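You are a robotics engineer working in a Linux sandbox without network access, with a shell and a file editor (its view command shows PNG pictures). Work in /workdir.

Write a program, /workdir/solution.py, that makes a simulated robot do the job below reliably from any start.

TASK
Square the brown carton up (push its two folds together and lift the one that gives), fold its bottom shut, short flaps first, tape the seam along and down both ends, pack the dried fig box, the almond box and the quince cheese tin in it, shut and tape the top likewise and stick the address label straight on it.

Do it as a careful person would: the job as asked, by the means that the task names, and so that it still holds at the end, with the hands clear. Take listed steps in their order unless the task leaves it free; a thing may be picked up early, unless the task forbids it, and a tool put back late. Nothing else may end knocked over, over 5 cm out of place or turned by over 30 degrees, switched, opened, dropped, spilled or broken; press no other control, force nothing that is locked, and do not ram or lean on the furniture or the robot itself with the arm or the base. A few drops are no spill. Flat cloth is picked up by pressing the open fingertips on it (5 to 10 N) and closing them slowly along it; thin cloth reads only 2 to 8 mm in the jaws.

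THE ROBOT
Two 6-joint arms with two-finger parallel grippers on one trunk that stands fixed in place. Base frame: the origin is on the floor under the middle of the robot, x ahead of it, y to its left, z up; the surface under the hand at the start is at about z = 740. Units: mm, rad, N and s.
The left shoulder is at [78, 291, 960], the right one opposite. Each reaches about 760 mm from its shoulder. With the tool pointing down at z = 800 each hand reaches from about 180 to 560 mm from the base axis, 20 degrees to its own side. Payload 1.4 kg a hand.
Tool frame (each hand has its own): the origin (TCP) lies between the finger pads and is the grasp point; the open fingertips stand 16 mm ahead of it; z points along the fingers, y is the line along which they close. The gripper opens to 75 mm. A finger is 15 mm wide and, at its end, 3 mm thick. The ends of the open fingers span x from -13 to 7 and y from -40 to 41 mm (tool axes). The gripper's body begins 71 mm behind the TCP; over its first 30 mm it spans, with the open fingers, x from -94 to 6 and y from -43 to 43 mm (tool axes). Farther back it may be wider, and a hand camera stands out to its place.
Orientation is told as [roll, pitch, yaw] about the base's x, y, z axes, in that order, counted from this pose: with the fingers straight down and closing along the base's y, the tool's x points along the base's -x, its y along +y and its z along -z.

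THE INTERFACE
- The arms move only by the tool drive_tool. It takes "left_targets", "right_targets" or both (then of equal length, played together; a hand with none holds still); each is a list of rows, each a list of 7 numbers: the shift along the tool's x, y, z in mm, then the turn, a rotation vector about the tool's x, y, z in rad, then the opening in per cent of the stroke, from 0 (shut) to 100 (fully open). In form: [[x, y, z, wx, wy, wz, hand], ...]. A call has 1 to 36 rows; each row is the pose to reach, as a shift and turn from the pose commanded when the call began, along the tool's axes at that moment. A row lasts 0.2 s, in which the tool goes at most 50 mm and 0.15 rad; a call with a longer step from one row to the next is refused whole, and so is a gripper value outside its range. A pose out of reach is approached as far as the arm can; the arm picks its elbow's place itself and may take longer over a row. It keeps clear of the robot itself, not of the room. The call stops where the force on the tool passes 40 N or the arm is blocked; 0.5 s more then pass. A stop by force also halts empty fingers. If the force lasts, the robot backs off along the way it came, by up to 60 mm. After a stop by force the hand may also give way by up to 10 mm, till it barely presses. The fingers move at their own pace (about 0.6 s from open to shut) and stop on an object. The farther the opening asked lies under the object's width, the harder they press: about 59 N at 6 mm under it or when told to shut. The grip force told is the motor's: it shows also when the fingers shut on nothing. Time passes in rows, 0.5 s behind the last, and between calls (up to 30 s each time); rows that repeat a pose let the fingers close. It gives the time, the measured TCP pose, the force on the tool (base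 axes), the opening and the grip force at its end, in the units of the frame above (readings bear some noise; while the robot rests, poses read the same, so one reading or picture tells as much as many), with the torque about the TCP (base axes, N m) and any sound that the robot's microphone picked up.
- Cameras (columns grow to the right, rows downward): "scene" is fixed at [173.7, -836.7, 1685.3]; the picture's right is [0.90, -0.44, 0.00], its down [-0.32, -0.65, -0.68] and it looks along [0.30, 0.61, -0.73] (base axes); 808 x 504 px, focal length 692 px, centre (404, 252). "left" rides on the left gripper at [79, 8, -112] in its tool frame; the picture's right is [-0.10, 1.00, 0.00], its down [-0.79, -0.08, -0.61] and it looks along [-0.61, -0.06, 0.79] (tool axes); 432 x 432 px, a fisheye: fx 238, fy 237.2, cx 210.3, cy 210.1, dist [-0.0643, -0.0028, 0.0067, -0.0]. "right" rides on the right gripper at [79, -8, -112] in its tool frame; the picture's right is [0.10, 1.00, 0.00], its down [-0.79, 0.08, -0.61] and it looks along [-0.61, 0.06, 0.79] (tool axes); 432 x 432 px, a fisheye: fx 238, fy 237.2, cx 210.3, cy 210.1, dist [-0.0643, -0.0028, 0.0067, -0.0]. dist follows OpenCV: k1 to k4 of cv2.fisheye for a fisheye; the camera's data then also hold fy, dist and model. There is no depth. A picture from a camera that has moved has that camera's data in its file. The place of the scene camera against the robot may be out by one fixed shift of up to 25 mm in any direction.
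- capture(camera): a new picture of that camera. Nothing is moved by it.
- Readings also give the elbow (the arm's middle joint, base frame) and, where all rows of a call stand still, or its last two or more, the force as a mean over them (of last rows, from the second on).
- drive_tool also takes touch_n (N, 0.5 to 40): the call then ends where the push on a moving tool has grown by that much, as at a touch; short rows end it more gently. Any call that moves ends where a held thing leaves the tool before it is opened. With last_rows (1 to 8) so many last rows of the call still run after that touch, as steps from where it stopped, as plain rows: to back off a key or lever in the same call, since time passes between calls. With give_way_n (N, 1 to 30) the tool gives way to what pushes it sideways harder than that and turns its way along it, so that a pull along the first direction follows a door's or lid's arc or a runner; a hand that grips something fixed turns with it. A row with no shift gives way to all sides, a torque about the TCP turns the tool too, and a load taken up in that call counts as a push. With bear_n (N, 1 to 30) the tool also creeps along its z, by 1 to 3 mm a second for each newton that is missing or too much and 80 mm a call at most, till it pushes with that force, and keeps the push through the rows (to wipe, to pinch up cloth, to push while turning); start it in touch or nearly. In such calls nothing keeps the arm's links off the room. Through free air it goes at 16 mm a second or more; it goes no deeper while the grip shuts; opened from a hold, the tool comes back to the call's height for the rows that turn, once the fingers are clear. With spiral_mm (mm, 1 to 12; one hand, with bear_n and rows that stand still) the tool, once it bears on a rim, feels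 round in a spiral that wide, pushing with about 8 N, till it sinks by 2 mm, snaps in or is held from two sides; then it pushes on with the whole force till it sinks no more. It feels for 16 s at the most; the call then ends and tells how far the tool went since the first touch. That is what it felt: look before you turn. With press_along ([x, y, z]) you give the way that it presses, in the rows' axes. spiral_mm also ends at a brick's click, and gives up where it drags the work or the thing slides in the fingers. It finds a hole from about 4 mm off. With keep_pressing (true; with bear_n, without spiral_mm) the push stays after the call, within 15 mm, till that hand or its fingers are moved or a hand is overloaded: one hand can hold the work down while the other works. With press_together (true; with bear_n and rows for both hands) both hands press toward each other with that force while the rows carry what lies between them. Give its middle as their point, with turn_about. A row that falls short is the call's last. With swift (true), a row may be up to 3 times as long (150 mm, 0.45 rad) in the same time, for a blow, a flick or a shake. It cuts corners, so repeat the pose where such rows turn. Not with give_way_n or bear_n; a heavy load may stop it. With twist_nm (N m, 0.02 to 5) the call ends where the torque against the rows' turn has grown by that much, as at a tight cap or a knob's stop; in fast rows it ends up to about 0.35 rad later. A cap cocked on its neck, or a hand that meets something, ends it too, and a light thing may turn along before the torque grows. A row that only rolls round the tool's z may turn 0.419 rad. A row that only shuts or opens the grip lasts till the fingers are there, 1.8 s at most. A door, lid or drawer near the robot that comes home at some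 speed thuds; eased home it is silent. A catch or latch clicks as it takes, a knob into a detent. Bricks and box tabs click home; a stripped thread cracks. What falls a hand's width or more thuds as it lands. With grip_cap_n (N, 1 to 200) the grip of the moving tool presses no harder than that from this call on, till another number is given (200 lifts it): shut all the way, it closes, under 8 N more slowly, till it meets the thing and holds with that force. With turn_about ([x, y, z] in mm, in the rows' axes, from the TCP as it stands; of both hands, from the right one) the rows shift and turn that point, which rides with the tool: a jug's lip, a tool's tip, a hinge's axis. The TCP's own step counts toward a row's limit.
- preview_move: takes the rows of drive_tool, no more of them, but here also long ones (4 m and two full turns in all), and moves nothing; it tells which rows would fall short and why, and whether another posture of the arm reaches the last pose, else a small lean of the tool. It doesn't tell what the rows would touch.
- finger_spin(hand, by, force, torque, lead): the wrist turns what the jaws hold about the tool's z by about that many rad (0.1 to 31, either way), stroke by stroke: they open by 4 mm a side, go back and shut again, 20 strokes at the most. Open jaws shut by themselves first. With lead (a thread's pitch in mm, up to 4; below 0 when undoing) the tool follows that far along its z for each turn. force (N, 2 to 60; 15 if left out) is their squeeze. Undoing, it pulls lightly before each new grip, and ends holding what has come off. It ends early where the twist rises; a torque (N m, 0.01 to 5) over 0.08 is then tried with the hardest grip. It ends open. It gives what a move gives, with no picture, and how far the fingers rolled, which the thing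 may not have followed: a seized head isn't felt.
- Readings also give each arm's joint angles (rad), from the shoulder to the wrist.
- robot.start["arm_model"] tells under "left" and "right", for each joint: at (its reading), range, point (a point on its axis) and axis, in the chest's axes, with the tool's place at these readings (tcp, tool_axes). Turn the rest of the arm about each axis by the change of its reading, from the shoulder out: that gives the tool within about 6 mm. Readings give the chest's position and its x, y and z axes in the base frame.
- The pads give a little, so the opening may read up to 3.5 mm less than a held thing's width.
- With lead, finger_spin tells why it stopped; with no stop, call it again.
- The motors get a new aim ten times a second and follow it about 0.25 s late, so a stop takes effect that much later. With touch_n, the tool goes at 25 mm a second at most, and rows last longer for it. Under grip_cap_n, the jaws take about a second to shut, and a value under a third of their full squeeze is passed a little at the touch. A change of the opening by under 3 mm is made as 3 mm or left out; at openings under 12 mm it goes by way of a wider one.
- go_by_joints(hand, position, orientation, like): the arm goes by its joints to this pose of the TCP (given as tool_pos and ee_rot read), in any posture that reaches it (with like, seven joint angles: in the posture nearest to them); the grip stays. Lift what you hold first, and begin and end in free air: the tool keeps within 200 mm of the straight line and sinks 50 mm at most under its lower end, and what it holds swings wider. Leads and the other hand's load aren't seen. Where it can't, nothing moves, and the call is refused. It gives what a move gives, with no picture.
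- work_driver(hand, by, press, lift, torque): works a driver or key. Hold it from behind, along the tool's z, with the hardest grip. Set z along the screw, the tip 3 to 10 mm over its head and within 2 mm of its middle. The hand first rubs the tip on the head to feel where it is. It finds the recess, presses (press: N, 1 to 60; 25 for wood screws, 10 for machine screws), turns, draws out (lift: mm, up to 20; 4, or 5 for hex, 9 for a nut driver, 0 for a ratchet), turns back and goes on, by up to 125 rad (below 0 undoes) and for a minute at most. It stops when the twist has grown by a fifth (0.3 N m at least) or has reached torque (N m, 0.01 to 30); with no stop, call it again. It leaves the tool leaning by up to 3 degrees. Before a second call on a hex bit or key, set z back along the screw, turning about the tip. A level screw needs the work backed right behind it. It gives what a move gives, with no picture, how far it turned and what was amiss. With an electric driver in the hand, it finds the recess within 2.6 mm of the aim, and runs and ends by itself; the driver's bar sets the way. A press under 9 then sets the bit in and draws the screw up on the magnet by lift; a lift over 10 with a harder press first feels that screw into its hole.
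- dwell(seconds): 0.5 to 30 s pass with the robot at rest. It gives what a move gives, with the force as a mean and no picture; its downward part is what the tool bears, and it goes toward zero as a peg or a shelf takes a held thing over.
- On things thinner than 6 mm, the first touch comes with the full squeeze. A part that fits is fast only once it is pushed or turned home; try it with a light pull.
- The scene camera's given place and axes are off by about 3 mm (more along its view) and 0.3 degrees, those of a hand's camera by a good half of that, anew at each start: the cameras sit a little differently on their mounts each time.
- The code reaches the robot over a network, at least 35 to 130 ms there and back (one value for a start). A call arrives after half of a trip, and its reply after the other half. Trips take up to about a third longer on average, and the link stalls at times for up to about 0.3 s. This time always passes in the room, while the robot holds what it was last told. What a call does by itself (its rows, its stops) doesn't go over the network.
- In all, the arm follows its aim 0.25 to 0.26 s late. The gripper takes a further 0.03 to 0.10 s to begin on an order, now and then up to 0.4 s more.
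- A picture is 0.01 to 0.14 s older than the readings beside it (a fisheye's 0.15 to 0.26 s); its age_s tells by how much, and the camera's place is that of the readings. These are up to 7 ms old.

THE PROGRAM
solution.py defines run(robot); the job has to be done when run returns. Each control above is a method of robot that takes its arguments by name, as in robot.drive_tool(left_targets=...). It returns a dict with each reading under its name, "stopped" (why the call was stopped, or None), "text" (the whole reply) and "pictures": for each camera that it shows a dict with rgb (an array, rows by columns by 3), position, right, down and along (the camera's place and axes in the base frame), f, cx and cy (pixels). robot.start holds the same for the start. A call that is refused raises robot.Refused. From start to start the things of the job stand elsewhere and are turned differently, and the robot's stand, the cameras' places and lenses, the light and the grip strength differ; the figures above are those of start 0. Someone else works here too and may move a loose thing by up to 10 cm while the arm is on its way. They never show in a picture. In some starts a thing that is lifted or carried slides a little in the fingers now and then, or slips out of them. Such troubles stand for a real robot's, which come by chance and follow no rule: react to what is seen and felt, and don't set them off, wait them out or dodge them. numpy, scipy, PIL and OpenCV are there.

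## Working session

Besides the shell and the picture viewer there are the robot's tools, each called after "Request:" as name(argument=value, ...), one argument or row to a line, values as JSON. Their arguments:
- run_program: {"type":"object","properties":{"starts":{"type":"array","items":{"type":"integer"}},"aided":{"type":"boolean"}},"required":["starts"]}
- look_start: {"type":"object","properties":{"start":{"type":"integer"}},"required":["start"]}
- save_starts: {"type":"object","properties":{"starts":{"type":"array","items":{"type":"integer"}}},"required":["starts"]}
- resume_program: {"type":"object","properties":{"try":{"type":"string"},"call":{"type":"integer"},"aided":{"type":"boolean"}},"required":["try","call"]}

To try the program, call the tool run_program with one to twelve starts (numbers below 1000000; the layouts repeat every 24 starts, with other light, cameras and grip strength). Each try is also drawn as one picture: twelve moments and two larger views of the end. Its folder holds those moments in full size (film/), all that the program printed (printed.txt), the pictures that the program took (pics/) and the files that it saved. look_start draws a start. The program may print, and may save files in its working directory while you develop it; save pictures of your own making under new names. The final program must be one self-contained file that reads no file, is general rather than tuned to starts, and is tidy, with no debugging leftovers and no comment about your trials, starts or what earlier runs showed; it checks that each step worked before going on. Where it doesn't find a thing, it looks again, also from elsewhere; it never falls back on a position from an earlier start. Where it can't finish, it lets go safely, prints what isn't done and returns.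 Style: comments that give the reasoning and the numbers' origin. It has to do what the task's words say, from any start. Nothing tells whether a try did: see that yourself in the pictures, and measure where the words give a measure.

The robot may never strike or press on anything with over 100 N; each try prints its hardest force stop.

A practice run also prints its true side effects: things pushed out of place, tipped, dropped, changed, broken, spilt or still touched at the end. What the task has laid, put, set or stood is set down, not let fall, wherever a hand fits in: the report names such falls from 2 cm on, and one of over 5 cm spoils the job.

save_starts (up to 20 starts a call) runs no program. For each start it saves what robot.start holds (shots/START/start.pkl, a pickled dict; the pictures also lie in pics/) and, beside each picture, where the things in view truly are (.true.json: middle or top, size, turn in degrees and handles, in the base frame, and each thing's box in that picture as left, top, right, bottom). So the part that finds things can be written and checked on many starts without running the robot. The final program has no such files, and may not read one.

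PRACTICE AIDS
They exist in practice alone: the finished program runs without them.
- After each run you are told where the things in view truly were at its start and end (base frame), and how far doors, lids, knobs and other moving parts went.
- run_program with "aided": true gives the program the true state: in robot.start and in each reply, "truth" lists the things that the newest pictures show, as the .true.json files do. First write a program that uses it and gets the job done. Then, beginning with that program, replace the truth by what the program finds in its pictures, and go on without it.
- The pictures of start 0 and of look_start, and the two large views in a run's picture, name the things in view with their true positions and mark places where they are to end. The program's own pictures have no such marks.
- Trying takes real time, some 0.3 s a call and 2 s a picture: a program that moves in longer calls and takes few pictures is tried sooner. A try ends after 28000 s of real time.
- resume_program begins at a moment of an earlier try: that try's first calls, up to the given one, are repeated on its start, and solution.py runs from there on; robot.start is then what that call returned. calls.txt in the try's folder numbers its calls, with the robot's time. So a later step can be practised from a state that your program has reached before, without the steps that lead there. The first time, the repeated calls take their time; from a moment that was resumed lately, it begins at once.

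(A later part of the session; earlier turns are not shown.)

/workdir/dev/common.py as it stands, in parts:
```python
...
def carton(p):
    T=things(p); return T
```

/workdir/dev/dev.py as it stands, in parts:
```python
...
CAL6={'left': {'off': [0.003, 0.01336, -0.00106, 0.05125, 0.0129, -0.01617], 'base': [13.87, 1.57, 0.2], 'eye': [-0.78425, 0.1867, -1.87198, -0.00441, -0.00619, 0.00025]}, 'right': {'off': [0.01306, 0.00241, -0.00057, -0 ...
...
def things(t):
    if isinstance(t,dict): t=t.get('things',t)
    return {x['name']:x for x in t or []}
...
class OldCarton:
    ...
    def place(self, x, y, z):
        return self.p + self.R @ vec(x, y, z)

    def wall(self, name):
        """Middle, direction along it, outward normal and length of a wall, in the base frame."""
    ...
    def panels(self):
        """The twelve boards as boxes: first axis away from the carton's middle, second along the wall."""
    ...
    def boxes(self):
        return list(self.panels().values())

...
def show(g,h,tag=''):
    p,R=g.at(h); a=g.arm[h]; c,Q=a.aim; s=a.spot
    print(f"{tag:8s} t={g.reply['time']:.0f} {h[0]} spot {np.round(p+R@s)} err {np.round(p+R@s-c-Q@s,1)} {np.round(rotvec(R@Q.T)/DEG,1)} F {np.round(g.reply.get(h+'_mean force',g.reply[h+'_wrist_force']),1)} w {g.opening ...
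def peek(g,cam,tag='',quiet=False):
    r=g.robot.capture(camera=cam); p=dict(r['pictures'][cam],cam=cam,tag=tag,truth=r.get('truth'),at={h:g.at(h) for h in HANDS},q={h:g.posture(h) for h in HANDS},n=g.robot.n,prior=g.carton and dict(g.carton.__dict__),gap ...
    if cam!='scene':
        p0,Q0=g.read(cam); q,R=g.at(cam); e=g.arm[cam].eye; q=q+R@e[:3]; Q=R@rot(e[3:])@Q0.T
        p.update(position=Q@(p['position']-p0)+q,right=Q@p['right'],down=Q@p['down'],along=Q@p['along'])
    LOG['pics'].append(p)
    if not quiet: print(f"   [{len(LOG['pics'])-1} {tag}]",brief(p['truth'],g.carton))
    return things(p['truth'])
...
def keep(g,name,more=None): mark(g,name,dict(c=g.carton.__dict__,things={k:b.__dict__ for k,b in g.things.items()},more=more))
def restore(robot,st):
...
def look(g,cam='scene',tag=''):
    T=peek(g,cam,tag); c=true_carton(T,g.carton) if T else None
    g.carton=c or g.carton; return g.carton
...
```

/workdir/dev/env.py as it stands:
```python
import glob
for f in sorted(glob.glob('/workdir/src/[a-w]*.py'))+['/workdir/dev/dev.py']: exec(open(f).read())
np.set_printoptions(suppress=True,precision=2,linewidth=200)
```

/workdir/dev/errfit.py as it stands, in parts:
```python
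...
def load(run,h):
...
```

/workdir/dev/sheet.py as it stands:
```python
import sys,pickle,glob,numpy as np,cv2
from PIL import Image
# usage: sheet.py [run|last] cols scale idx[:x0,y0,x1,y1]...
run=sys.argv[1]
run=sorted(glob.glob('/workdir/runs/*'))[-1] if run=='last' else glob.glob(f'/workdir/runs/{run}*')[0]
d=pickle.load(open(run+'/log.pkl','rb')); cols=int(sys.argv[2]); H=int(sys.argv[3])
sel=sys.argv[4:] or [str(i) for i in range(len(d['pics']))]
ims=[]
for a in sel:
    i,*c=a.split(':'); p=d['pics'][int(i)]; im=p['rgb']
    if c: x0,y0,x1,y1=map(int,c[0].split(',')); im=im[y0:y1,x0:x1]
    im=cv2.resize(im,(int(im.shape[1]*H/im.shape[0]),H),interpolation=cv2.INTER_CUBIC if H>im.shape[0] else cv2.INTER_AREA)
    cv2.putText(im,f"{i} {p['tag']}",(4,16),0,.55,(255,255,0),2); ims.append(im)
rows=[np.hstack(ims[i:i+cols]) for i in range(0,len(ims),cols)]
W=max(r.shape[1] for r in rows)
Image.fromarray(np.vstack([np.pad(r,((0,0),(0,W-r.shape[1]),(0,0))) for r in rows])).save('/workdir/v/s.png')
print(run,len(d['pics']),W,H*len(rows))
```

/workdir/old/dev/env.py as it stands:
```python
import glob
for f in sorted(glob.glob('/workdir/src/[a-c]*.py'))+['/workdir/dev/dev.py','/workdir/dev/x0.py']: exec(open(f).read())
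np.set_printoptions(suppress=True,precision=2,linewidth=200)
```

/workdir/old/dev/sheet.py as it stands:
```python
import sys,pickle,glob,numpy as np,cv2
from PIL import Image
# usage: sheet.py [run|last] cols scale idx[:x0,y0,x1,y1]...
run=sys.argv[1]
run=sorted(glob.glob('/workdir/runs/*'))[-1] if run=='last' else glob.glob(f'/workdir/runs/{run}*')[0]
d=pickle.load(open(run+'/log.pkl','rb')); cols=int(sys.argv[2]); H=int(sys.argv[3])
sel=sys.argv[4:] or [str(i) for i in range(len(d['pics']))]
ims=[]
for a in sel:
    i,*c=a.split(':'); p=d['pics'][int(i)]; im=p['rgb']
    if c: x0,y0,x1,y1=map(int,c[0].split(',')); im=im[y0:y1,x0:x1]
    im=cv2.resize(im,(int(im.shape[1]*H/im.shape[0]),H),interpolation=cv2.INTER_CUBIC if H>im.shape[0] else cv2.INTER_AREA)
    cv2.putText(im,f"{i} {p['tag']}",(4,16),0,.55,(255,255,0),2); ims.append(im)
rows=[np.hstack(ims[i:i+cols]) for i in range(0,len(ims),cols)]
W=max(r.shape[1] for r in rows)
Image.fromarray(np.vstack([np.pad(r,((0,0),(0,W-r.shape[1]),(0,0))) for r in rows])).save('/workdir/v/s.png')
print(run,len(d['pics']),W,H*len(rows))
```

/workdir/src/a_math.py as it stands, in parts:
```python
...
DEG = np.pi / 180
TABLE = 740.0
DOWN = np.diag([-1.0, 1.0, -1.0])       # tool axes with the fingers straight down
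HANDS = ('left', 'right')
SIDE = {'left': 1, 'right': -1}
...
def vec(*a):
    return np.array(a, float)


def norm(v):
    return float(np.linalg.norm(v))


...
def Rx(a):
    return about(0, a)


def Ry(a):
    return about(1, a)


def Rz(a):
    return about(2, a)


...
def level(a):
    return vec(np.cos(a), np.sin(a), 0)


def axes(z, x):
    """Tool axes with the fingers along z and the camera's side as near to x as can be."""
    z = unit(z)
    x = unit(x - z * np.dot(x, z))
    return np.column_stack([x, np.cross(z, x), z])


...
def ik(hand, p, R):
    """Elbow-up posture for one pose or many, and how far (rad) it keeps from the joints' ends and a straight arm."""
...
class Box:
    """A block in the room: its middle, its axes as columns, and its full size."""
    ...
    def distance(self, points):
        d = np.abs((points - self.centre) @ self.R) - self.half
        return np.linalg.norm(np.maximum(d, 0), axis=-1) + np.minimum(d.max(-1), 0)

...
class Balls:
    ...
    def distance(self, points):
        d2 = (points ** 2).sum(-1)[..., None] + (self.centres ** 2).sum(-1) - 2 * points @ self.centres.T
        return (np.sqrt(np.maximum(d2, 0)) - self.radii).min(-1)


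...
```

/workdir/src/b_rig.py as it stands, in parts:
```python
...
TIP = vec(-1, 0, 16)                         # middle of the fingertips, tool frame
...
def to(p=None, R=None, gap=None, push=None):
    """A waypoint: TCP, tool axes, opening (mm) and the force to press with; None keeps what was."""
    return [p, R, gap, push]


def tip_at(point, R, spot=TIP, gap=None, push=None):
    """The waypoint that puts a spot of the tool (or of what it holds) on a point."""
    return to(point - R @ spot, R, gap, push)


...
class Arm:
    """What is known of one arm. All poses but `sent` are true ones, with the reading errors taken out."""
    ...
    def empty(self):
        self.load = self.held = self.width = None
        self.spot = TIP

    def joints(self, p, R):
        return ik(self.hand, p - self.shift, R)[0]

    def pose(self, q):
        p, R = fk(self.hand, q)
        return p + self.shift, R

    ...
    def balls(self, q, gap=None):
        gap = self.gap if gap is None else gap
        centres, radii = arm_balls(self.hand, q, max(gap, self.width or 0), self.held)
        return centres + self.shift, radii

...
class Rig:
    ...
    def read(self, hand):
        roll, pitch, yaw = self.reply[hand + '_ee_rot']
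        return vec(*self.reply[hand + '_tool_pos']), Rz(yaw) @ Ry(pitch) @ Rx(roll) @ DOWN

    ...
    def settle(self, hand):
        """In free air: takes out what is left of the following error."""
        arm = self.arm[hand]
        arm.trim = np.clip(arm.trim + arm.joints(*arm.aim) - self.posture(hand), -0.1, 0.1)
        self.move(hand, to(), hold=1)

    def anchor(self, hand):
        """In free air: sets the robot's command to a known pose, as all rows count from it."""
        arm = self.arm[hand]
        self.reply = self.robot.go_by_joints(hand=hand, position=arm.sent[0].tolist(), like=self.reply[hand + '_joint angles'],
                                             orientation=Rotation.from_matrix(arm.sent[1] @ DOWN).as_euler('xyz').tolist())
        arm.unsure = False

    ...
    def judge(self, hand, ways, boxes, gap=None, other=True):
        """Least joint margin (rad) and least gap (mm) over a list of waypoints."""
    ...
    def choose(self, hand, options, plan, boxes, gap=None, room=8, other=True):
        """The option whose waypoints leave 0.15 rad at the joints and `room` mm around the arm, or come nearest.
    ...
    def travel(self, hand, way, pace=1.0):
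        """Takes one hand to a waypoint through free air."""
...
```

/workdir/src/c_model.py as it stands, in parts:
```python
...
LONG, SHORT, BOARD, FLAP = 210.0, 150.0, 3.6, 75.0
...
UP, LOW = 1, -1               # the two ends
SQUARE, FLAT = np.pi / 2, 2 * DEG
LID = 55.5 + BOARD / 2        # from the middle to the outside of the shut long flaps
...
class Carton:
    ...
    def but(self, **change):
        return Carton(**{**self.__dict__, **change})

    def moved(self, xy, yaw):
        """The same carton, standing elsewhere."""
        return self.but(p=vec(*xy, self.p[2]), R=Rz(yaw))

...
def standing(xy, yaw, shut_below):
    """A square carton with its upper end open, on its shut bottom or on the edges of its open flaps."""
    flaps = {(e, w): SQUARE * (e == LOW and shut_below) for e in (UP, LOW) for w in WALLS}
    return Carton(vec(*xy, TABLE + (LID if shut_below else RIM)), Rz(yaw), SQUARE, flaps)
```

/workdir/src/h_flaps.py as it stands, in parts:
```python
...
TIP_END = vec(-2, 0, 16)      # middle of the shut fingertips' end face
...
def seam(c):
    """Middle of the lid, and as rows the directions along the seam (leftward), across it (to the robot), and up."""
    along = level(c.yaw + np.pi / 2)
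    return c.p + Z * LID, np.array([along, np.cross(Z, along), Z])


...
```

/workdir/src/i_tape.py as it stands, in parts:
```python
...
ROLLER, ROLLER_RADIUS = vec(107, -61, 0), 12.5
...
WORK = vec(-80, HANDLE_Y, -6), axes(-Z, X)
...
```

View /workdir/v/s.png

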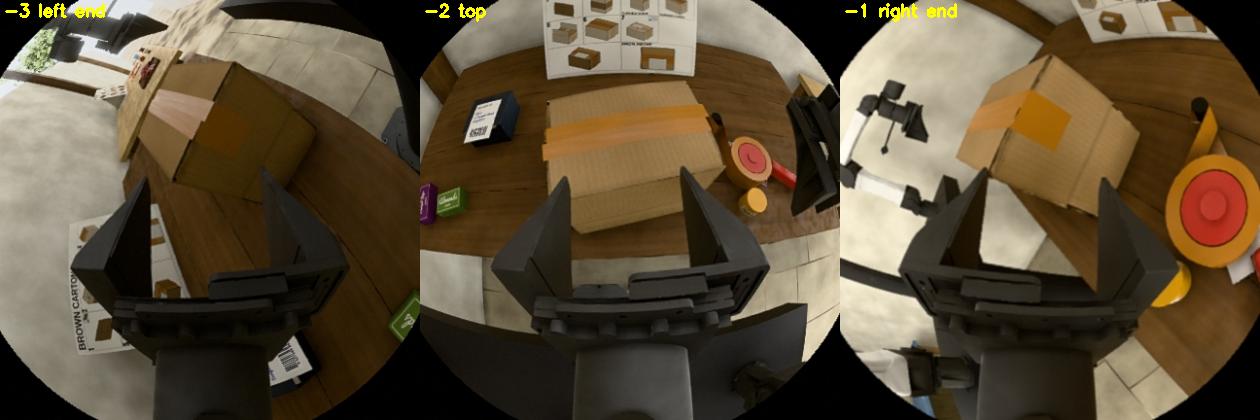

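```bash
cd /workdir && cat > /tmp/g4.py <<'E'
exec(open('/workdir/dev/env.py').read())
def go(run,lo,hi,c,t0,z0):
    L=pickle.load(open(f'runs/{run}_start6/log.pkl','rb')); A=Arm('right'); A.offset,A.shift=np.array(CAL6['right']['off']),np.array(CAL6['right']['base'])
    mid,S=seam(c); P=mid+S[0]*t0+Z*z0
    for e in L['log']:
        r=e['r']
        if lo<=e['n']<=hi and 'right_tool_pos' in r:
            a,b,cc=r['right_ee_rot']; p,R=A.pose(ik('right',vec(*r['right_tool_pos']),Rz(cc)@Ry(b)@Rx(a)@DOWN)[0]+A.offset)
            G=R@WORK[1].T; ro=p+G@(ROLLER-WORK[0]); d=G.T@(P-ro)
            print(run,e['n'],'span',round(norm(d)),np.round(d),'angle',round(np.degrees(np.arctan2(-d[0],d[1]))),r.get('heard',''))
go('052',179,192,standing((438,-89),8*DEG,False),108.6,-52)
go('053',180,196,standing((442,-125),10.6*DEG,False),108.6,-55)
go('051',150,157,standing((413,-48),11*DEG,False),-108.6,-20)
E
python3 /tmp/g4.py; grep -n "cut\|snap" runs/042*/log.txt runs/043*/log.txt | cut -c1-170 | head -20;  sed -n 1,30p runs/051*/log.txt | cut -c1-130
```

```text
052 180 span 39 [38.  2. -8.] angle -87 
052 181 span 46 [ 38. -25.  -9.] angle -124 
052 182 span 62 [ 36. -50. -10.] angle -144 
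052 183 span 85 [ 38. -75.  -9.] angle -153 
052 185 span 85 [ 38. -75.  -9.] angle -153 
052 186 span 86 [ 38. -76. -10.] angle -153 
052 188 span 86 [ 39. -76. -10.] angle -153 
052 189 span 86 [ 39. -76. -10.] angle -153 
052 190 span 104 [ 65. -81.  -3.] angle -141 snap
052 191 span 106 [ 64. -83.  -4.] angle -142 
052 192 span 106 [ 64. -83.  -4.] angle -142 
053 180 span 50 [50. -0. -2.] angle -90 
053 181 span 50 [50.  1. -2.] angle -89 
053 182 span 50 [50.  1. -2.] angle -89 
053 183 span 39 [28. 27.  2.] angle -46 
053 185 span 37 [23. 29.  5.] angle -38 
053 187 span 36 [18. 31.  4.] angle -31 
053 189 span 35 [14. 32.  5.] angle -24 
053 191 span 35 [11. 33.  6.] angle -18 
053 193 span 86 [35. 78.  1.] angle -24 
053 194 span 268 [136. 136. 187.] angle -45 snap
053 195 span 357 [201. 290.  51.] angle -35 
053 196 span 369 [198. 296.  94.] angle -34 
051 150 span 39 [-39.  -4.  -3.] angle 95 
051 152 span 4 [-2. -3. -2.] angle 155 rip
051 153 span 40 [ -0. -40.   0.] angle 180 
051 155 span 56 [-39. -40.  -1.] angle 136 snap
051 156 span 41 [-39. -12.  -2.] angle 107 
051 157 span 38 [-38.  -3.  -2.] angle 94 
runs/042_start6/log.txt:13:cut-62 t=381 at [124.9   4.  -48.9] err [ 3.8  4.  -3.9] rot [-0.8 -0.6  0.9] feel [-2.3 -0.9 -0.1] fix [  1.  -4. -10.]
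runs/042_start6/log.txt:14:cut-52 t=384 at [125.3   4.8 -45.7] err [ 4.2  4.8 -0.7] rot [-1.6 -0.2  0.7] feel [-2.6 -1.  -0.1] fix [  1.  -7. -10.]
runs/042_start6/log.txt:15:cut-44 t=386 at [125.    4.9 -42.7] err [3.9 4.9 2.3] rot [-2.4 -0.2  1.5] feel [-1.5 -3.6  1.6] fix [  1. -11. -10.]
runs/042_start6/log.txt:16:   >> #202 t=388 heard : snap
runs/042_start6/log.txt:17:cut-36 t=388 at [126.8   5.1 -41.6] err [5.7 5.1 3.4] rot [-2.7 -0.3  1.7] feel [-2.2 -3.2  1.2] fix [  1. -12. -10.]
runs/042_start6/log.txt:18:== mark cut call 203 t=388
touch t=321 [-121.3    1.6  -58.6] rot [ 0.3  0.1 -0. ] feel [-0.2  1.8  1.6] M [0.11, 0.01, 0.02]
F3.5 t=322 [-114.     2.4  -58.3] rot [ 0.4 -0.6  0.2] feel [2.9 1.5 1.4] M [-0.45, -0.04, 0.12]
   [0 3.5] c=[413 -48 871] yaw 11.1 skew 88 UP n90 l90 f89 r91 LOW n4 l0 f-0 r?
up t=325 [-113.7    1.3  -21.2] rot [-0.  -0.6  0.2] feel [3.1 0.8 1.1] M [-0.4, -0.19, 0.05]
off t=327 [-147.8   -1.1  -19.7] rot [-0.2  0.3 -0.3] feel [0.2 0.8 0.5] M [0.11, -0.03, -0.03]
   [1 3.5 off] c=[413 -48 871] yaw 11.1 skew 88 UP n90 l90 f89 r91 LOW n4 l0 f-0 r-0
 t=330 [-148.     2.3  -59.5] rot [ 0.7  0.3 -0. ] feel [-0.1  1.   1.1] M [0.11, 0.09, -0.03]
touch t=331 [-121.9    3.1  -60.2] rot [ 0.6  0.3 -0.3] feel [-0.1  1.8  1.8] M [0.12, 0.01, 0.04]
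F4.5 t=333 [-112.7    3.6  -59.5] rot [ 0.6 -0.8  0.3] feel [3.7 1.6 1.6] M [-0.64, -0.16, 0.06]
   [2 4.5] c=[413 -48 871] yaw 11.1 skew 88 UP n90 l90 f89 r91 LOW n4 l0 f-0 r?
   >> #152 t=336 heard : rip
up t=336 [-112.8    1.9  -22.6] rot [ 0.2 -0.8  0.1] feel [3.9 1.5 1.8] M [-0.65, -0.11, 0.09]
off t=338 [-147.5   -0.5  -20.6] rot [-0.2  0.2 -0.2] feel [0.1 1.  0.7] M [0.11, 0.02, -0.04]
   [3 4.5 off] c=[413 -48 871] yaw 11.1 skew 88 UP n90 l90 f89 r91 LOW n4 l0 f-0 r-0
   >> #155 t=340 heard : snap
 t=340 [-147.8    1.7  -58.7] rot [ 0.5  0.2 -0. ] feel [-0.1  1.   1.1] M [0.09, 0.07, -0.04]
touch t=342 [-121.5    2.   -59.7] rot [ 0.5  0.3 -0.2] feel [-0.2  2.4  2.3] M [0.1, 0.06, 0.03]
F6 t=344 [-111.8    2.2  -58.7] rot [ 0.4 -0.8  0.5] feel [5.  2.4 2.2] M [-0.86, -0.13, 0.19]
   [4 6] c=[413 -48 871] yaw 11.1 skew 88 UP n90 l90 f89 r91 LOW n4 l0 f-0 r?
   >> #159 t=347 heard : rip
up t=347 [-111.5    4.1  -24.6] rot [ 0.7 -0.8  0.3] feel [5.4 1.  1.7] M [-0.92, -0.23, 0.12]
off t=349 [-146.8    1.2  -21.8] rot [0.2 0.3 0. ] feel [0.1 0.1 0.2] M [0.09, 0.01, -0.05]
   [5 6 off] c=[412 -48 871] yaw 11.1 skew 88 UP n90 l90 f89 r91 LOW n4 l0 f-0 r-0
   >> #162 t=352 heard : snap
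 t=352 [-147.5    2.3  -59.7] rot [ 0.7  0.3 -0. ] feel [-0.1  1.4  1.5] M [0.12, 0.08, -0.02]
touch t=354 [-121.3    3.1  -60.4] rot [0.6 0.3 0.1] feel [-0.2  1.6  1.6] M [0.11, 0.05, 0.06]
F8 t=356 [-109.9    3.3  -59.9] rot [ 0.6 -0.9  0.6] feel [6.8 2.9 2.8] M [-1.22, -0.28, 0.1]
   [6 8] c=[412 -48 871] yaw 11.1 skew 88 UP n90 l90 f90 r91 LOW n4 l0 f-0 r?
   >> #166 t=358 heard : rip
up t=358 [-109.6    5.4  -26.5] rot [ 0.9 -1.   0.6] feel [7.  1.6 2.3] M [-1.19, -0.28, 0.04]
```

```bash
cd /workdir
cat > src/j_turn.py <<'E'


# ---------------------------------------------------------------- turning the carton over

def tumble(rig, spot, ahead, y, yaw, stop=None):
    """Tips the carton a quarter turn away from the robot, pinched between the fingertips on its short walls.

    spot is the pinched place, as (ahead, up) from the lower far edge. It lies on the line from that edge through the
    centre of gravity, so that the carton hangs by it with this edge down. The edge slides while the carton is raised
    and lowered, and sticks while it goes over the top; the hands roll along with it.
    """
    c, force = rig.carton, 5.5
    forward = level(c.yaw)
    corners = np.vstack([box.corners() for box in c.boxes()])
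    centre = c.p + forward * (((corners - c.p) @ forward).max() + spot[0])
    centre[2] = TABLE + spot[1]
    radius, first = norm(spot), np.arctan2(*spot)
    rise, fall = -12 * DEG, 22 * DEG

    def state(angle):
        """The middle between the fingertips and the carton's yaw when the spot has come round to this angle."""
        share = min((angle - first) / (rise - first), 1)
        swing = radius * (np.sin(np.clip(angle, rise, fall)) - np.sin(rise))
        p = centre + (vec(ahead, y, 0) - centre) * share + level(yaw) * swing
        return vec(p[0], p[1], TABLE + radius * np.cos(angle)), c.yaw + (yaw - c.yaw) * share

    def way(hand, how, angle, off=0.0, push=0.0, bear=0.0, place=None):
        lean, roll = how
        p, turn = place or state(angle)
        out = level(turn + np.pi / 2) * SIDE[hand]
        # The tips only grip on an upright face while the fingers point less than 17 degrees downward.
        R = axes(level(turn) * np.sin(lean) - out * np.cos(lean) - Z * 0.17, -Z) @ Rz(SIDE[hand] * (roll + first - angle))
        return tip_at(p + out * (LONG / 2 + BOARD + 2 + off), R, TIP_END, 0, Z * bear - out * push)

    angles = np.linspace(first, first + SQUARE, 13)
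    options = [(lean / 200 + abs(roll - 45) / 400, (lean * DEG, roll * DEG))
               for lean, roll in product(range(0, 46, 5), range(0, 91, 15))]
    how = {}
    for hand in HANDS:
        rig.arm[hand].spot = TIP_END
        plan = lambda o: ([way(hand, o, a, 0, force) for a in angles[::2]] + [way(hand, o, a, 30) for a in angles[::12]])
        share, (how[hand],) = rig.choose(hand, options, plan, list(rig.things.values()), 0, room=15, other=False)
        print('tumble', hand, round(share, 2), np.round(vec(*how[hand]) / DEG))
    both = lambda angles, *a, **k: {h: [way(h, how[h], angle, *a, **k) for angle in angles] for h in HANDS}
    for hand in HANDS:
        rig.travel(hand, way(hand, how[hand], first, 30))
        rig.settle(hand)
    rig.go(**both([first], 8), speed=10)
    rig.go(**both([first], -2), speed=3)
    rig.go(**both([first], -3, force), hold=1)
    for part, bear in ((angles[1:4], 1.0), (angles[4:7], 0.3), (angles[7:10], 0.0), (angles[10:], 0.5)):
        rig.go(**both(part, -3, force, bear), speed=9, turn=0.07, hold=1)
        show(rig, 'left', 'tumble'); show(rig, 'right'); peek(rig, 'scene', f'{(part[-1] - first) / DEG:.0f}')
    p, _ = state(angles[-1])
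    if stop is not None:
        p = vec(*stop, p[2])
    rig.go(**both(angles[-1:], -3, force, place=(p - 3 * Z, yaw)), speed=10, hold=1)
    rig.go(**both(angles[-1:], 0, place=(p, yaw)))
    rig.go(**both(angles[-1:], 30, place=(p, yaw)), speed=8)
    turn = Rz(yaw) @ Ry(SQUARE) @ Rz(-c.yaw)
    rig.carton = c.but(p=p + turn @ (c.p - centre), R=turn @ c.R)


def turn_over(rig):
    tumble(rig, vec(-118, 165), 400, -20, 0)
    look(rig, 'scene', 'lying'); keep(rig, 'lying')
    tumble(rig, vec(-98, 113), 400, -10, 0)
    rig.carton = standing(rig.carton.p[:2], rig.carton.yaw, True)
    look(rig, 'scene', 'over')
E
cat > dev/y7.py <<'E'
def exp(robot,st):
    g=restore(robot,st); g.carton=g.carton.moved((442,-125),10.6*DEG)
    turn_over(g); keep(g,'over')
E
time dev/B dev/y7.py 053 taped 30
```

```text
tumble left 1 [20. 45.]
tumble right 0.68 [45. 45.]
   !! t=6 apart 274 reach {'r': 0.1} obst {'r': 23}
   !! t=15 apart 274 reach {'r': 0.1} obst {'r': 48}
== mark lying call 16 t=35
tumble left 0.82 [20. 45.]
tumble right 1 [25. 30.]
== mark over call 30 t=61resume 053_start6 call 201

real	0m2.283s
user	0m2.078s
sys	0m0.265s
```

Request:
resume_program(
  try="053_start6",
  call=201,
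  aided=true,
)

```text
start 6: the program ran to its end; ended at 508 s after 41 calls; force stops 0; side effects: none; picture: runs/054_start6/film.png
truly, at the start (base frame, mm): dried fig box middle [353.0, 113.0, 758.0], turned -84.0 degrees; brown carton inside top [440.0, -55.0, 818.0], turned -90.0 degrees; almond box middle [417.0, 288.0, 757.0], turned -80.0 degrees; quince cheese tin middle [385.0, -385.0, 762.0], turned -90.0 degrees; address label middle [595.0, 200.0, 815.0], turned -90.0 degrees; brown carton back bottom flap middle [396.0, -205.0, 751.0], turned to 0.0 degrees (shut 90.0, open 0.0); brown carton right bottom flap middle [400.0, -235.0, 744.0], turned to -0.0 degrees (shut 90.0, open 0.0); brown carton back wall middle [490.0, -205.0, 751.0], turned to 178.0 degrees (shut 90.0, open 0.0); brown carton front bottom flap middle [396.0, -55.0, 742.0], turned to 0.0 degrees (shut 90.0, open 0.0); brown carton right wall middle [490.0, -235.0, 744.0], turned to 2.0 degrees (shut 90.0, open 0.0); brown carton left bottom flap middle [400.0, -25.0, 748.0], turned to 0.0 degrees (shut 90.0, open 0.0); brown carton left wall middle [490.0, -25.0, 748.0], turned to 2.0 degrees (shut 90.0, open 0.0); brown carton back top flap middle [584.0, -205.0, 751.0], turned to 0.0 degrees (shut 90.0, open 0.0); brown carton right top flap middle [580.0, -235.0, 744.0], turned to -0.0 degrees (shut 90.0, open 0.0); label feeder middle [621.0, 200.0, 777.0], turned -90.0 degrees; brown carton front top flap middle [584.0, -55.0, 742.0], turned to 0.0 degrees (shut 90.0, open 0.0)
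truly, at the end (base frame, mm): brown carton middle [533.0, -8.0, 797.0], turned -87.0 degrees; almond box middle [417.0, 288.0, 757.0], turned -80.0 degrees; quince cheese tin middle [385.0, -386.0, 762.0], turned -91.0 degrees; address label middle [595.0, 200.0, 815.0], turned -90.0 degrees; brown carton right wall middle [462.0, -122.0, 798.0], turned to 87.4 degrees (shut 90.0, open 0.0); brown carton right top flap middle [462.0, -122.0, 888.0], turned to -0.0 degrees (shut 90.0, open 0.0); brown carton left wall middle [450.0, 92.0, 798.0], turned to 87.4 degrees (shut 90.0, open 0.0); brown carton left top flap middle [451.0, 92.0, 888.0], turned to 0.1 degrees (shut 90.0, open 0.0); brown carton right bottom flap middle [458.0, -84.0, 746.0], turned to 89.9 degrees (shut 90.0, open 0.0); brown carton left bottom flap middle [454.0, 54.0, 746.0], turned to 89.9 degrees (shut 90.0, open 0.0); label feeder middle [621.0, 200.0, 777.0], turned -90.0 degrees; brown carton front top flap middle [533.0, -8.0, 891.0], turned to 0.5 degrees (shut 90.0, open 0.0); brown carton back wall middle [380.0, -22.0, 798.0], turned to 92.6 degrees (shut 90.0, open 0.0); brown carton front bottom flap middle [494.0, -10.0, 742.0], turned to 90.2 degrees (shut 90.0, open 0.0); brown carton back top flap middle [381.0, -22.0, 892.0], turned to 1.3 degrees (shut 90.0, open 0.0); brown carton back bottom flap middle [418.0, -20.0, 742.0], turned to 89.8 degrees (shut 90.0, open 0.0)
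truly, parts that move: brown carton back bottom flap turns from 90 (shut) to 0 (open) degrees: 0 at the start, 0 to 90.1 on the way, 89.8 at the end; brown carton right bottom flap turns from 90 (shut) to 0 (open) degrees: -0 at the start, -0 to 90.5 on the way, 89.9 at the end; brown carton back wall turns from 90 (shut) to 0 (open) degrees: 178 at the start, 92.6 to 178 on the way, 92.6 at the end; brown carton front bottom flap turns from 90 (shut) to 0 (open) degrees: 0 at the start, 0 to 90.3 on the way, 90.2 at the end; brown carton right wall turns from 90 (shut) to 0 (open) degrees: 2 at the start, 2 to 87.4 on the way, 87.4 at the end; brown carton left bottom flap turns from 90 (shut) to 0 (open) degrees: 0 at the start, 0 to 90.1 on the way, 89.9 at the end; brown carton left wall turns from 90 (shut) to 0 (open) degrees: 2 at the start, 2 to 87.4 on the way, 87.4 at the end; brown carton back top flap turns from 90 (shut) to 0 (open) degrees: 0 at the start, 0 to 1.3 on the way, 1.3 at the end
```

```bash
cd /workdir && dev/L 150; python3 dev/sheet.py last 5 300
```

```text
tumble left 1 [20. 45.]
tumble right 0.68 [45. 45.]
tumble   t=464 l spot [403.  83. 941.] err [3.8 0.5 3.9] [-0.3 -1.5  0.1] F [ 0.4  5.3 -4. ] w 0.0
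         t=464 r spot [ 405. -135.  946.] err [ 3.5 -2.5  8.8] [-0.1 -1.9 -0.6] F [ 0.8 -7.3  1.6] w 0.0
   [0 22] c=[435 -25 892] yaw 2.7 skew 87 tilt 20 z[ 0.34 -0.    0.94] UP n90 l90 f90 r90 LOW n0 l0 f? r-0
tumble   t=467 l spot [479.  87. 939.] err [ 3.1 -0.5 -0.9] [-0.2 -1.1 -0.5] F [-5.7  6.3  2.4] w 0.0
         t=467 r spot [ 479. -126.  952.] err [ 3.6  1.1 11.5] [ 0.1 -2.2  0.2] F [-3.6 -4.3  2.1] w 0.0
   [1 45] c=[492 -23 888] yaw 1.7 skew 87 tilt 40 z[0.64 0.02 0.77] UP n90 l90 f90 r90 LOW n0 l0 f? r-0
tumble   t=470 l spot [527.  87. 923.] err [ 9.3 -0.6 10.9] [-0.5 -4.7 -0.4] F [-2.3  4.5  2.6] w 0.0
         t=470 r spot [ 522. -127.  921.] err [3.9 0.4 8.9] [-0.3 -1.9  0.1] F [-2.9 -4.4  2.3] w 0.0
   [2 68] c=[528 -22 874] yaw 1.5 skew 87 tilt 54 z[0.8  0.02 0.59] UP n90 l90 f90 r? LOW n0 l0 f? r-0
tumble   t=472 l spot [515.  88. 856.] err [-3.3  0.6 -2.4] [-0.1 -1.3 -0.8] F [-3.2  4.7  2.3] w 0.0
         t=472 r spot [ 521. -129.  863.] err [ 3.3 -1.   4.9] [-0.5 -0.9 -0.2] F [-4.4 -4.4  3.8] w 0.0
   [3 90] c=[495 -24 819] yaw 5.4 skew 87 tilt 90 z[1.   0.09 0.  ] UP n90 l90 f90 r? LOW n0 l0 f? r-0
   [4 lying] c=[496 -24 818] yaw 5.6 skew 87 tilt 90 z[1.  0.1 0. ] UP n90 l90 f90 r? LOW n0 l0 f? r-0
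== mark lying call 222 t=476
tumble left 0.53 [20. 45.]
tumble right 1 [30. 75.]
tumble   t=496 l spot [418.  96. 887.] err [8.4 2.1 5.3] [ 0.  -1.4  1.2] F [ 2.7  5.1 -3.2] w 0.0
         t=496 r spot [ 417. -124.  885.] err [ 1.9 -2.3  2.7] [-0.2 -0.8 -0.4] F [ 1.5 -6.6 -3.3] w 0.0
   [5 22] c=[439 -15 836] yaw 1.7 skew 87 tilt 116 z[ 0.9   0.02 -0.44] UP n90 l90 f90 r? LOW n0 l0 f1 r-0
tumble   t=498 l spot [447.  98. 889.] err [ 5.3  0.9 -0.7] [ 0.  -0.4  0.2] F [-5.2  3.2  1.5] w 0.0
         t=498 r spot [ 441. -118.  888.] err [-0.8 -0.7 -1.1] [-0.2  0.3 -0.4] F [-3.5 -3.5  0. ] w 0.0
   [6 45] c=[448 -12 835] yaw 1.2 skew 87 tilt 136 z[ 0.7   0.02 -0.72] UP n90 l90 f90 r? LOW n0 l0 f1 r-0
tumble   t=501 l spot [491.  98. 872.] err [ 4.4  0.7 -2.1] [ 0.1 -0.3  0.3] F [-1.3  4.5  1.6] w 0.0
         t=501 r spot [ 487. -117.  875.] err [0.3 1.  1.4] [ 0.  -0.3  0.2] F [-3.2 -4.3 -0.1] w 0.0
   [7 68] c=[475 -12 823] yaw 1.7 skew 87 tilt 156 z[ 0.4   0.01 -0.92] UP n90 l90 f90 r? LOW n0 l0 f? r-0
tumble   t=503 l spot [487.  97. 835.] err [-0.  -0.6 -2.8] [-0.2 -0.5 -0.2] F [-1.1  5.4  0.5] w 0.0
         t=503 r spot [ 490. -118.  842.] err [2.5 0.  4.3] [ 0.  -1.1 -0.2] F [-2.7 -4.8  2.2] w 0.0
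   [8 90] c=[456 -15 798] yaw 3.2 skew 87 tilt 179 z[ 0.01  0.   -1.  ] UP n90 l90 f90 r? LOW n0 l0 f? r-0
   [9 over] c=[456 -15 798] yaw 2.9 skew 93 UP n? l0 f0 r-0 LOW n90 l90 f90 r?
== mark over call 242 t=507
/workdir/runs/054_start6 10 2400 600
```

View /workdir/v/s.png

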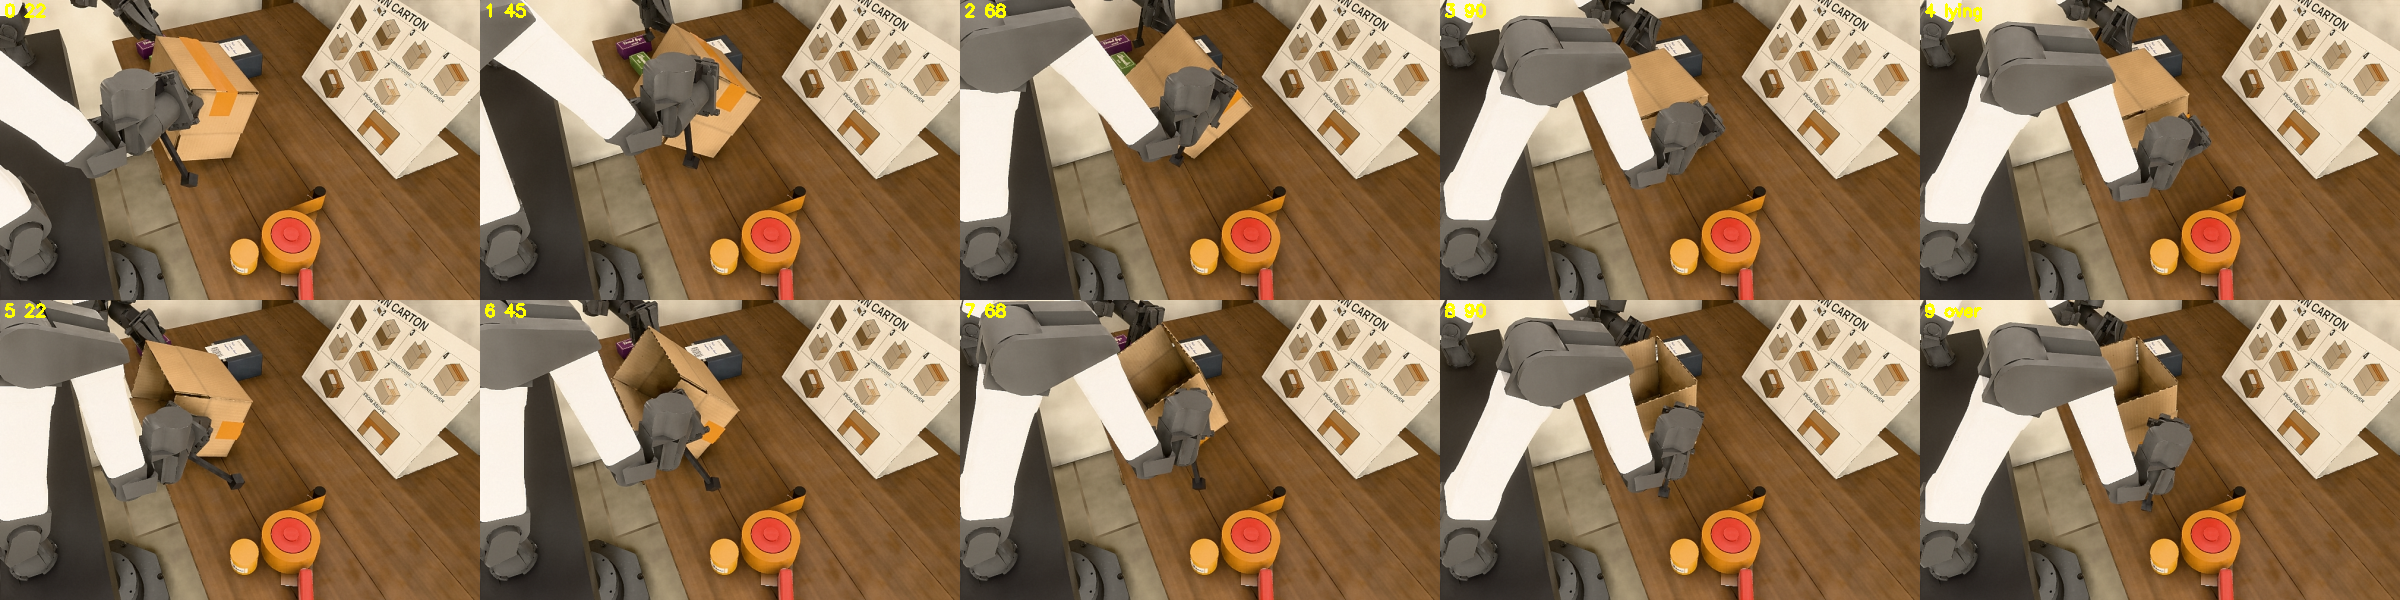

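```bash
cd /workdir
cat > src/k_pack.py <<'E'


# ---------------------------------------------------------------- the goods

GOODS = {'fig': vec(100, 52, 36), 'almond': vec(85, 50, 34), 'tin': vec(52, 52, 44)}
# Places of the TCP's plane in the carton (across, along). The tin stays 50 mm from the end, under the flap's sweep.
PLACES = {'fig': (1, 0), 'almond': (-1, 44), 'tin': (-1, -30)}


def grip_on(size, pitch, off, depth=18):
    """The hand's pose in the frame of a box or tin: across its width, the tips `depth` below its top."""
    R = axes(vec(np.sin(pitch), 0, -np.cos(pitch)), X)
    return vec(off, 0, size[2] / 2 - depth) - R @ TIP, R


def carry(rig, hand, size, grip):
    arm, r = rig.arm[hand], size[2] / 2
    inside = [vec(x, y, 0) for x in np.linspace(r - size[0] / 2, size[0] / 2 - r, 4) for y in (r - size[1] / 2, size[1] / 2 - r)]
    arm.held = np.c_[(np.array(inside) - grip[0]) @ grip[1], np.full(8, r + 2)]
    arm.load, arm.width = (1.5, -grip[0] @ grip[1]), size[1]


def packing(c, name, turn, pitch, off, roll, aside, height=0.0, gap=None):
    """The waypoint that sets one of the goods on the carton's floor, tilted so that the hand keeps off the wall."""
    size, (lane, along) = GOODS[name], PLACES[name]
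    R = c.R @ Ry(-lane * roll) @ Rz(turn)
    low = size[1] / 2 * np.sin(roll) + size[2] / 2 * np.cos(roll)
    p = c.place(lane * aside, along, 2 * BOARD - LID + low + height)
    grip = grip_on(size, pitch, off)
    return to(p + R @ grip[0], R @ grip[1], gap)
E
cat > /tmp/s7.py <<'E'
exec(open('/tmp/s4.py').read().split('def ways')[0])
import itertools
for name,hand,places in (('fig','left',[(425,20,0),(425,80,0),(425,20,-20),(450,60,-30),(425,60,20)]),('almond','left',[(425,20,0),(425,80,0),(425,20,-20),(450,60,-30),(425,60,20)]),('tin','right',[(455,-110,7),(425,-110,7),(425,-20,0),(425,20,20)])):
  for x,y,yaw in places:
    c=standing((x,y),yaw*DEG,True); size=GOODS[name]; g.arm[hand].empty(); res=[]
    boxes=[b for k,b in c.panels().items() if not(isinstance(k,tuple) and k[0]==LOW)]
    if name!='fig': boxes.append(Box(c.place(38,0,7-LID+18),c.R@Rz(SQUARE),GOODS['fig']))
    if name=='tin': boxes.append(Box(c.place(-38,44,7-LID+18),c.R@Rz(SQUARE),GOODS['almond']))
    for turn,pitch,off,roll,aside in product((90,-90),range(0,31,5),range(-30,31,10) if name!='tin' else (0,),(10,15,20),(28,34)):
        if abs(off)>size[0]/2-12: continue
        o=turn*DEG,pitch*DEG,off,roll*DEG,aside
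        W=[packing(c,name,*o,h) for h in (0,50,100,150,195)]
        reach,clear=g.judge(hand,W,boxes,size[1]+7,other=False)
        res.append((round(min(reach/.1,clear/8),2),round(reach,2),round(clear),turn,pitch,off,roll,aside))
    print(name,hand,x,y,yaw,sorted(res)[-1:],max(r for r in res if r[3]==-sorted(res)[-1][3]),flush=True)
E
python3 /tmp/s7.py
```

```text
fig left 425 20 0 [(-0.19, 0.17, -2, 90, 0, -10, 20, 34)] (-1.57, 0.02, -13, -90, 5, -30, 10, 34)
fig left 425 80 0 [(0.68, 0.07, 5, -90, 15, 30, 20, 34)] (-0.0, 0.38, 0, 90, 0, -10, 20, 28)
fig left 425 20 -20 [(0.68, 0.31, 5, -90, 15, 30, 20, 34)] (0.07, 0.32, 1, 90, 5, 0, 20, 34)
fig left 450 60 -30 [(0.68, 0.5, 5, -90, 15, 30, 20, 28)] (0.57, 0.45, 5, 90, 15, 30, 20, 34)
fig left 425 60 20 [(-0.45, 0.04, -4, 90, 0, 0, 15, 34)] (-125.0, -1.0, -1000, -90, 30, 30, 20, 34)
almond left 425 20 0 [(-0.87, 0.16, -7, -90, 30, 0, 15, 34)] (-125.0, -1.0, -1000, 90, 30, 30, 20, 34)
almond left 425 80 0 [(-0.87, 0.25, -7, -90, 30, 0, 10, 34)] (-125.0, -1.0, -1000, 90, 30, 30, 20, 34)
almond left 425 20 -20 [(-125.0, -0.0, -1000, -90, 30, 30, 10, 34)] (-125.0, -1.0, -1000, 90, 30, 30, 20, 34)
almond left 450 60 -30 [(-125.0, -1.0, -1000, 90, 30, 30, 20, 34)] (-125.0, -1.0, -1000, -90, 30, 30, 20, 34)
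almond left 425 60 20 [(-125.0, -0.06, -1000, 90, 0, 30, 10, 34)] (-125.0, -0.08, -1000, -90, 30, -30, 20, 28)
tin right 455 -110 7 [(-1.61, 0.0, -13, 90, 30, 0, 10, 34)] (-125.0, -1.0, -1000, -90, 30, 0, 20, 34)
tin right 425 -110 7 [(-1.61, 0.08, -13, 90, 30, 0, 10, 34)] (-125.0, -1.0, -1000, -90, 30, 0, 20, 34)
tin right 425 -20 0 [(-1.61, 0.12, -13, 90, 30, 0, 15, 34)] (-125.0, -1.0, -1000, -90, 30, 0, 20, 34)
tin right 425 20 20 [(-125.0, -0.07, -1000, 90, 30, 0, 10, 34)] (-125.0, -1.0, -1000, -90, 30, 0, 20, 34)
```

```bash
cd /workdir && cat > /tmp/s7.py <<'E'
exec(open('/tmp/s4.py').read().split('def ways')[0])
from scipy.optimize import minimize
for lane in (1,-1):
 for name,hand,places in (('fig','left',[(425,20,-15),(425,60,-10),(450,20,-20)]),('almond','left',[(425,20,-15),(450,20,-20)]),('tin','right',[(455,-110,7),(425,-110,7),(425,-20,15)])):
  for x,y,yaw in places:
    c=standing((x,y),yaw*DEG,True); size=GOODS[name]; g.arm[hand].empty(); res=[]
    boxes=[b for k,b in c.panels().items() if not(isinstance(k,tuple) and k[0]==LOW)]
    if name!='fig': boxes.append(Box(c.place(-lane*38,0,7-LID+18),c.R@Rz(SQUARE),GOODS['fig']))
    if name=='tin': boxes.append(Box(c.place(lane*38,-44,7-LID+18),c.R@Rz(SQUARE),GOODS['almond']))
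    def ev(v,tellit=False):
        twist,pitch,off,roll,aside,along=v
        PLACES[name]=(-lane if name=='fig' else lane, along)
        o=(-90*SIDE[hand]+twist)*DEG,pitch*DEG,off,roll*DEG,aside
        W=[packing(c,name,*o,h) for h in (0,50,100,150,195)]
        reach,clear=g.judge(hand,W,boxes,size[1]+7,other=False)
        if tellit:
            C,r=g.arm[hand].balls(g.arm[hand].joints(np.array([w[0] for w in W]),np.array([w[1] for w in W])),size[1]+7)
            D=np.array([b.distance(C)-r for b in boxes]); return round(reach,2),round(clear,1),[(k,int(D[k].min(0).argmin())) for k in range(len(boxes)) if D[k].min()<clear+1.5]
        return min(reach/.12*clear if clear>0 else clear,clear) if reach>0 else -100+reach
    lo=np.array([-8,0,-size[0]/2+12,0,26,{'fig':-40,'almond':-58,'tin':15}[name]]);hi=np.array([8,30,size[0]/2-12,22,40,{'fig':40,'almond':-40,'tin':32}[name]])
    if name=='tin': lo[2]=hi[2]=0; lo[0],hi[0]=-25,25
    rng=np.random.default_rng(0); V=rng.uniform(lo,hi,(200,6)); best=max((ev(v),tuple(v)) for v in V)
    for k in range(500):
        v=np.clip(best[1]+rng.normal(0,.12*(1-k/520),6)*(hi-lo),lo,hi); best=max(best,(ev(v),tuple(v)))
    print(lane,name,hand,x,y,yaw,np.round(best[1]).astype(int),ev(best[1],True),flush=True)
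print(list(k for k in c.panels() if not(isinstance(k,tuple) and k[0]==LOW)))
E
python3 /tmp/s7.py
```

```text
1 fig left 425 20 -15 [ -2  30  37   3  26 -31] (0.21, -0.8, [(0, 22), (1, 22), (5, 79)])
1 fig left 425 60 -10 [  0  30 -36  10  26  11] (0.07, -4.2, [(2, 57), (3, 57)])
1 fig left 450 20 -20 [ -1  19  20   3  26 -22] (0.04, -0.9, [(0, 22), (1, 22), (5, 79)])
1 almond left 425 20 -15 [ -4   0  23  20  36 -53] (0.1, 0.2, [(7, 64)])
1 almond left 450 20 -20 [ -1   0  22  21  36 -53] (0.17, 0.2, [(7, 64)])
1 tin right 455 -110 7 [-2 10  0 16 38 15] (0.25, 5.9, [(3, 66), (4, 0), (5, 0), (8, 31)])
1 tin right 425 -110 7 [-2 10  0 16 38 15] (0.23, 5.9, [(3, 66), (4, 0), (5, 0), (8, 31)])
1 tin right 425 -20 15 [ 1 11  0 21 39 17] (0.24, 5.9, [(4, 20), (5, 20), (7, 61), (8, 31), (9, 26)])
-1 fig left 425 20 -15 [  2  17   6  18  27 -24] (0.18, 10.7, [(1, 78), (2, 61), (3, 60), (7, 66)])
-1 fig left 425 60 -10 [  2  18  11  16  26 -22] (0.18, 10.6, [(3, 60), (7, 66)])
-1 fig left 450 20 -20 [  4  18  -5  17  28 -36] (0.27, 10.8, [(1, 78), (3, 60), (7, 66)])
-1 almond left 425 20 -15 [ -1  15 -12   4  29 -47] (0.11, -0.5, [(0, 22), (1, 22), (5, 79), (7, 66), (8, 31)])
-1 almond left 450 20 -20 [ -1  16 -22   3  28 -52] (0.0, -0.8, [(0, 22), (1, 22), (5, 79), (8, 31)])
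-1 tin right 455 -110 7 [ 1 10  0  4 27 15] (0.04, 0.4, [(0, 45), (1, 45), (5, 79), (8, 6), (9, 26)])
-1 tin right 425 -110 7 [ 1 10  0  4 27 22] (0.11, 0.3, [(0, 43), (1, 43), (3, 66), (5, 79), (8, 6)])
-1 tin right 425 -20 15 [ 1 12  0  4 27 15] (0.03, 0.2, [(0, 43), (1, 43), (5, 79), (8, 6), (9, 26)])
['near', (1, 'near'), 'left', (1, 'left'), 'far', (1, 'far'), 'right', (1, 'right')]
```

```bash
cd /workdir && python3 - <<'E'
s=open('src/k_pack.py').read()
i=s.index('def packing')
s=s[:i]+'''def packing(c, name, turn, pitch, off, roll, aside, height=0.0, gap=None):
    """The waypoint that sets one of the goods on the carton's floor, tilted so that the hand keeps off the wall.

    Higher up, where the arm is at its longest, the hand leans toward the robot instead.
    """
    size, (lane, along) = GOODS[name], PLACES[name]
    tilt = np.interp(height, [45, 130], [-lane * roll, -8 * DEG])
    R = c.R @ Ry(tilt) @ Rz(turn)
    low = size[1] / 2 * np.sin(roll) + size[2] / 2 * np.cos(roll)
    p = c.place(np.interp(height, [45, 130], [lane * aside, 5]), along, 2 * BOARD - LID + low + height)
    grip = grip_on(size, pitch, off)
    return to(p + R @ grip[0], R @ grip[1], gap)
'''
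open('src/k_pack.py','w').write(s)
E
sed -i 's/for h in (0,50,100,150,195)/for h in (0,45,85,130,195)/; s/(425,20,-15),(425,60,-10),(450,20,-20)/(425,20,-15),(425,50,-20)/; s/(425,20,-15),(450,20,-20)/(425,20,-15),(425,50,-20)/; s/-58,.tin.:15/-58,"tin":26/; s/.tin.:32/"tin":34/' /tmp/s7.py; python3 /tmp/s7.py
```

```text
1 fig left 425 20 -15 [ -2   1  30   4  26 -27] (0.09, 0.0, [(0, 22), (1, 22), (7, 64)])
1 fig left 425 50 -20 [ -1   0  26   4  26 -30] (0.19, 0.2, [(0, 22), (1, 22), (5, 79), (7, 65)])
1 almond left 425 20 -15 [ -5   3  10  18  35 -54] (0.13, 0.1, [(7, 64)])
1 almond left 425 50 -20 [ -1   0  22  21  36 -53] (0.15, 0.2, [(7, 64)])
1 tin right 455 -110 7 [-1 14  0 20 39 28] (0.26, 5.4, [(3, 66), (4, 0), (5, 20), (8, 33)])
1 tin right 425 -110 7 [-1 14  0 20 39 28] (0.24, 5.4, [(3, 66), (4, 0), (5, 20), (8, 33)])
1 tin right 425 -20 15 [-1 14  0 20 39 28] (0.18, 5.4, [(3, 66), (4, 0), (5, 20), (8, 33)])
-1 fig left 425 20 -15 [  2  17   6  18  27 -24] (0.17, 10.7, [(1, 78), (2, 61), (3, 60), (7, 66)])
-1 fig left 425 50 -20 [  4  18  -5  17  28 -36] (0.3, 10.8, [(1, 78), (3, 60), (7, 66)])
-1 almond left 425 20 -15 [ -1   0  26   4  26 -50] (0.04, 0.2, [(0, 22), (1, 22), (7, 63), (8, 31)])
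-1 almond left 425 50 -20 [  0   0  18   5  28 -58] (0.16, 0.2, [(0, 22), (1, 22), (5, 79), (7, 63)])
-1 tin right 455 -110 7 [ 1 18  0  3 26 29] (0.32, -0.4, [(0, 45), (1, 45), (5, 79), (8, 6)])
-1 tin right 425 -110 7 [ 1 12  0  4 27 26] (0.26, 0.1, [(0, 45), (1, 45), (3, 66), (5, 79), (8, 6)])
-1 tin right 425 -20 15 [ 1 13  0  4 27 29] (0.21, 0.1, [(0, 45), (1, 45), (5, 79), (8, 6)])
['near', (1, 'near'), 'left', (1, 'left'), 'far', (1, 'far'), 'right', (1, 'right')]
```

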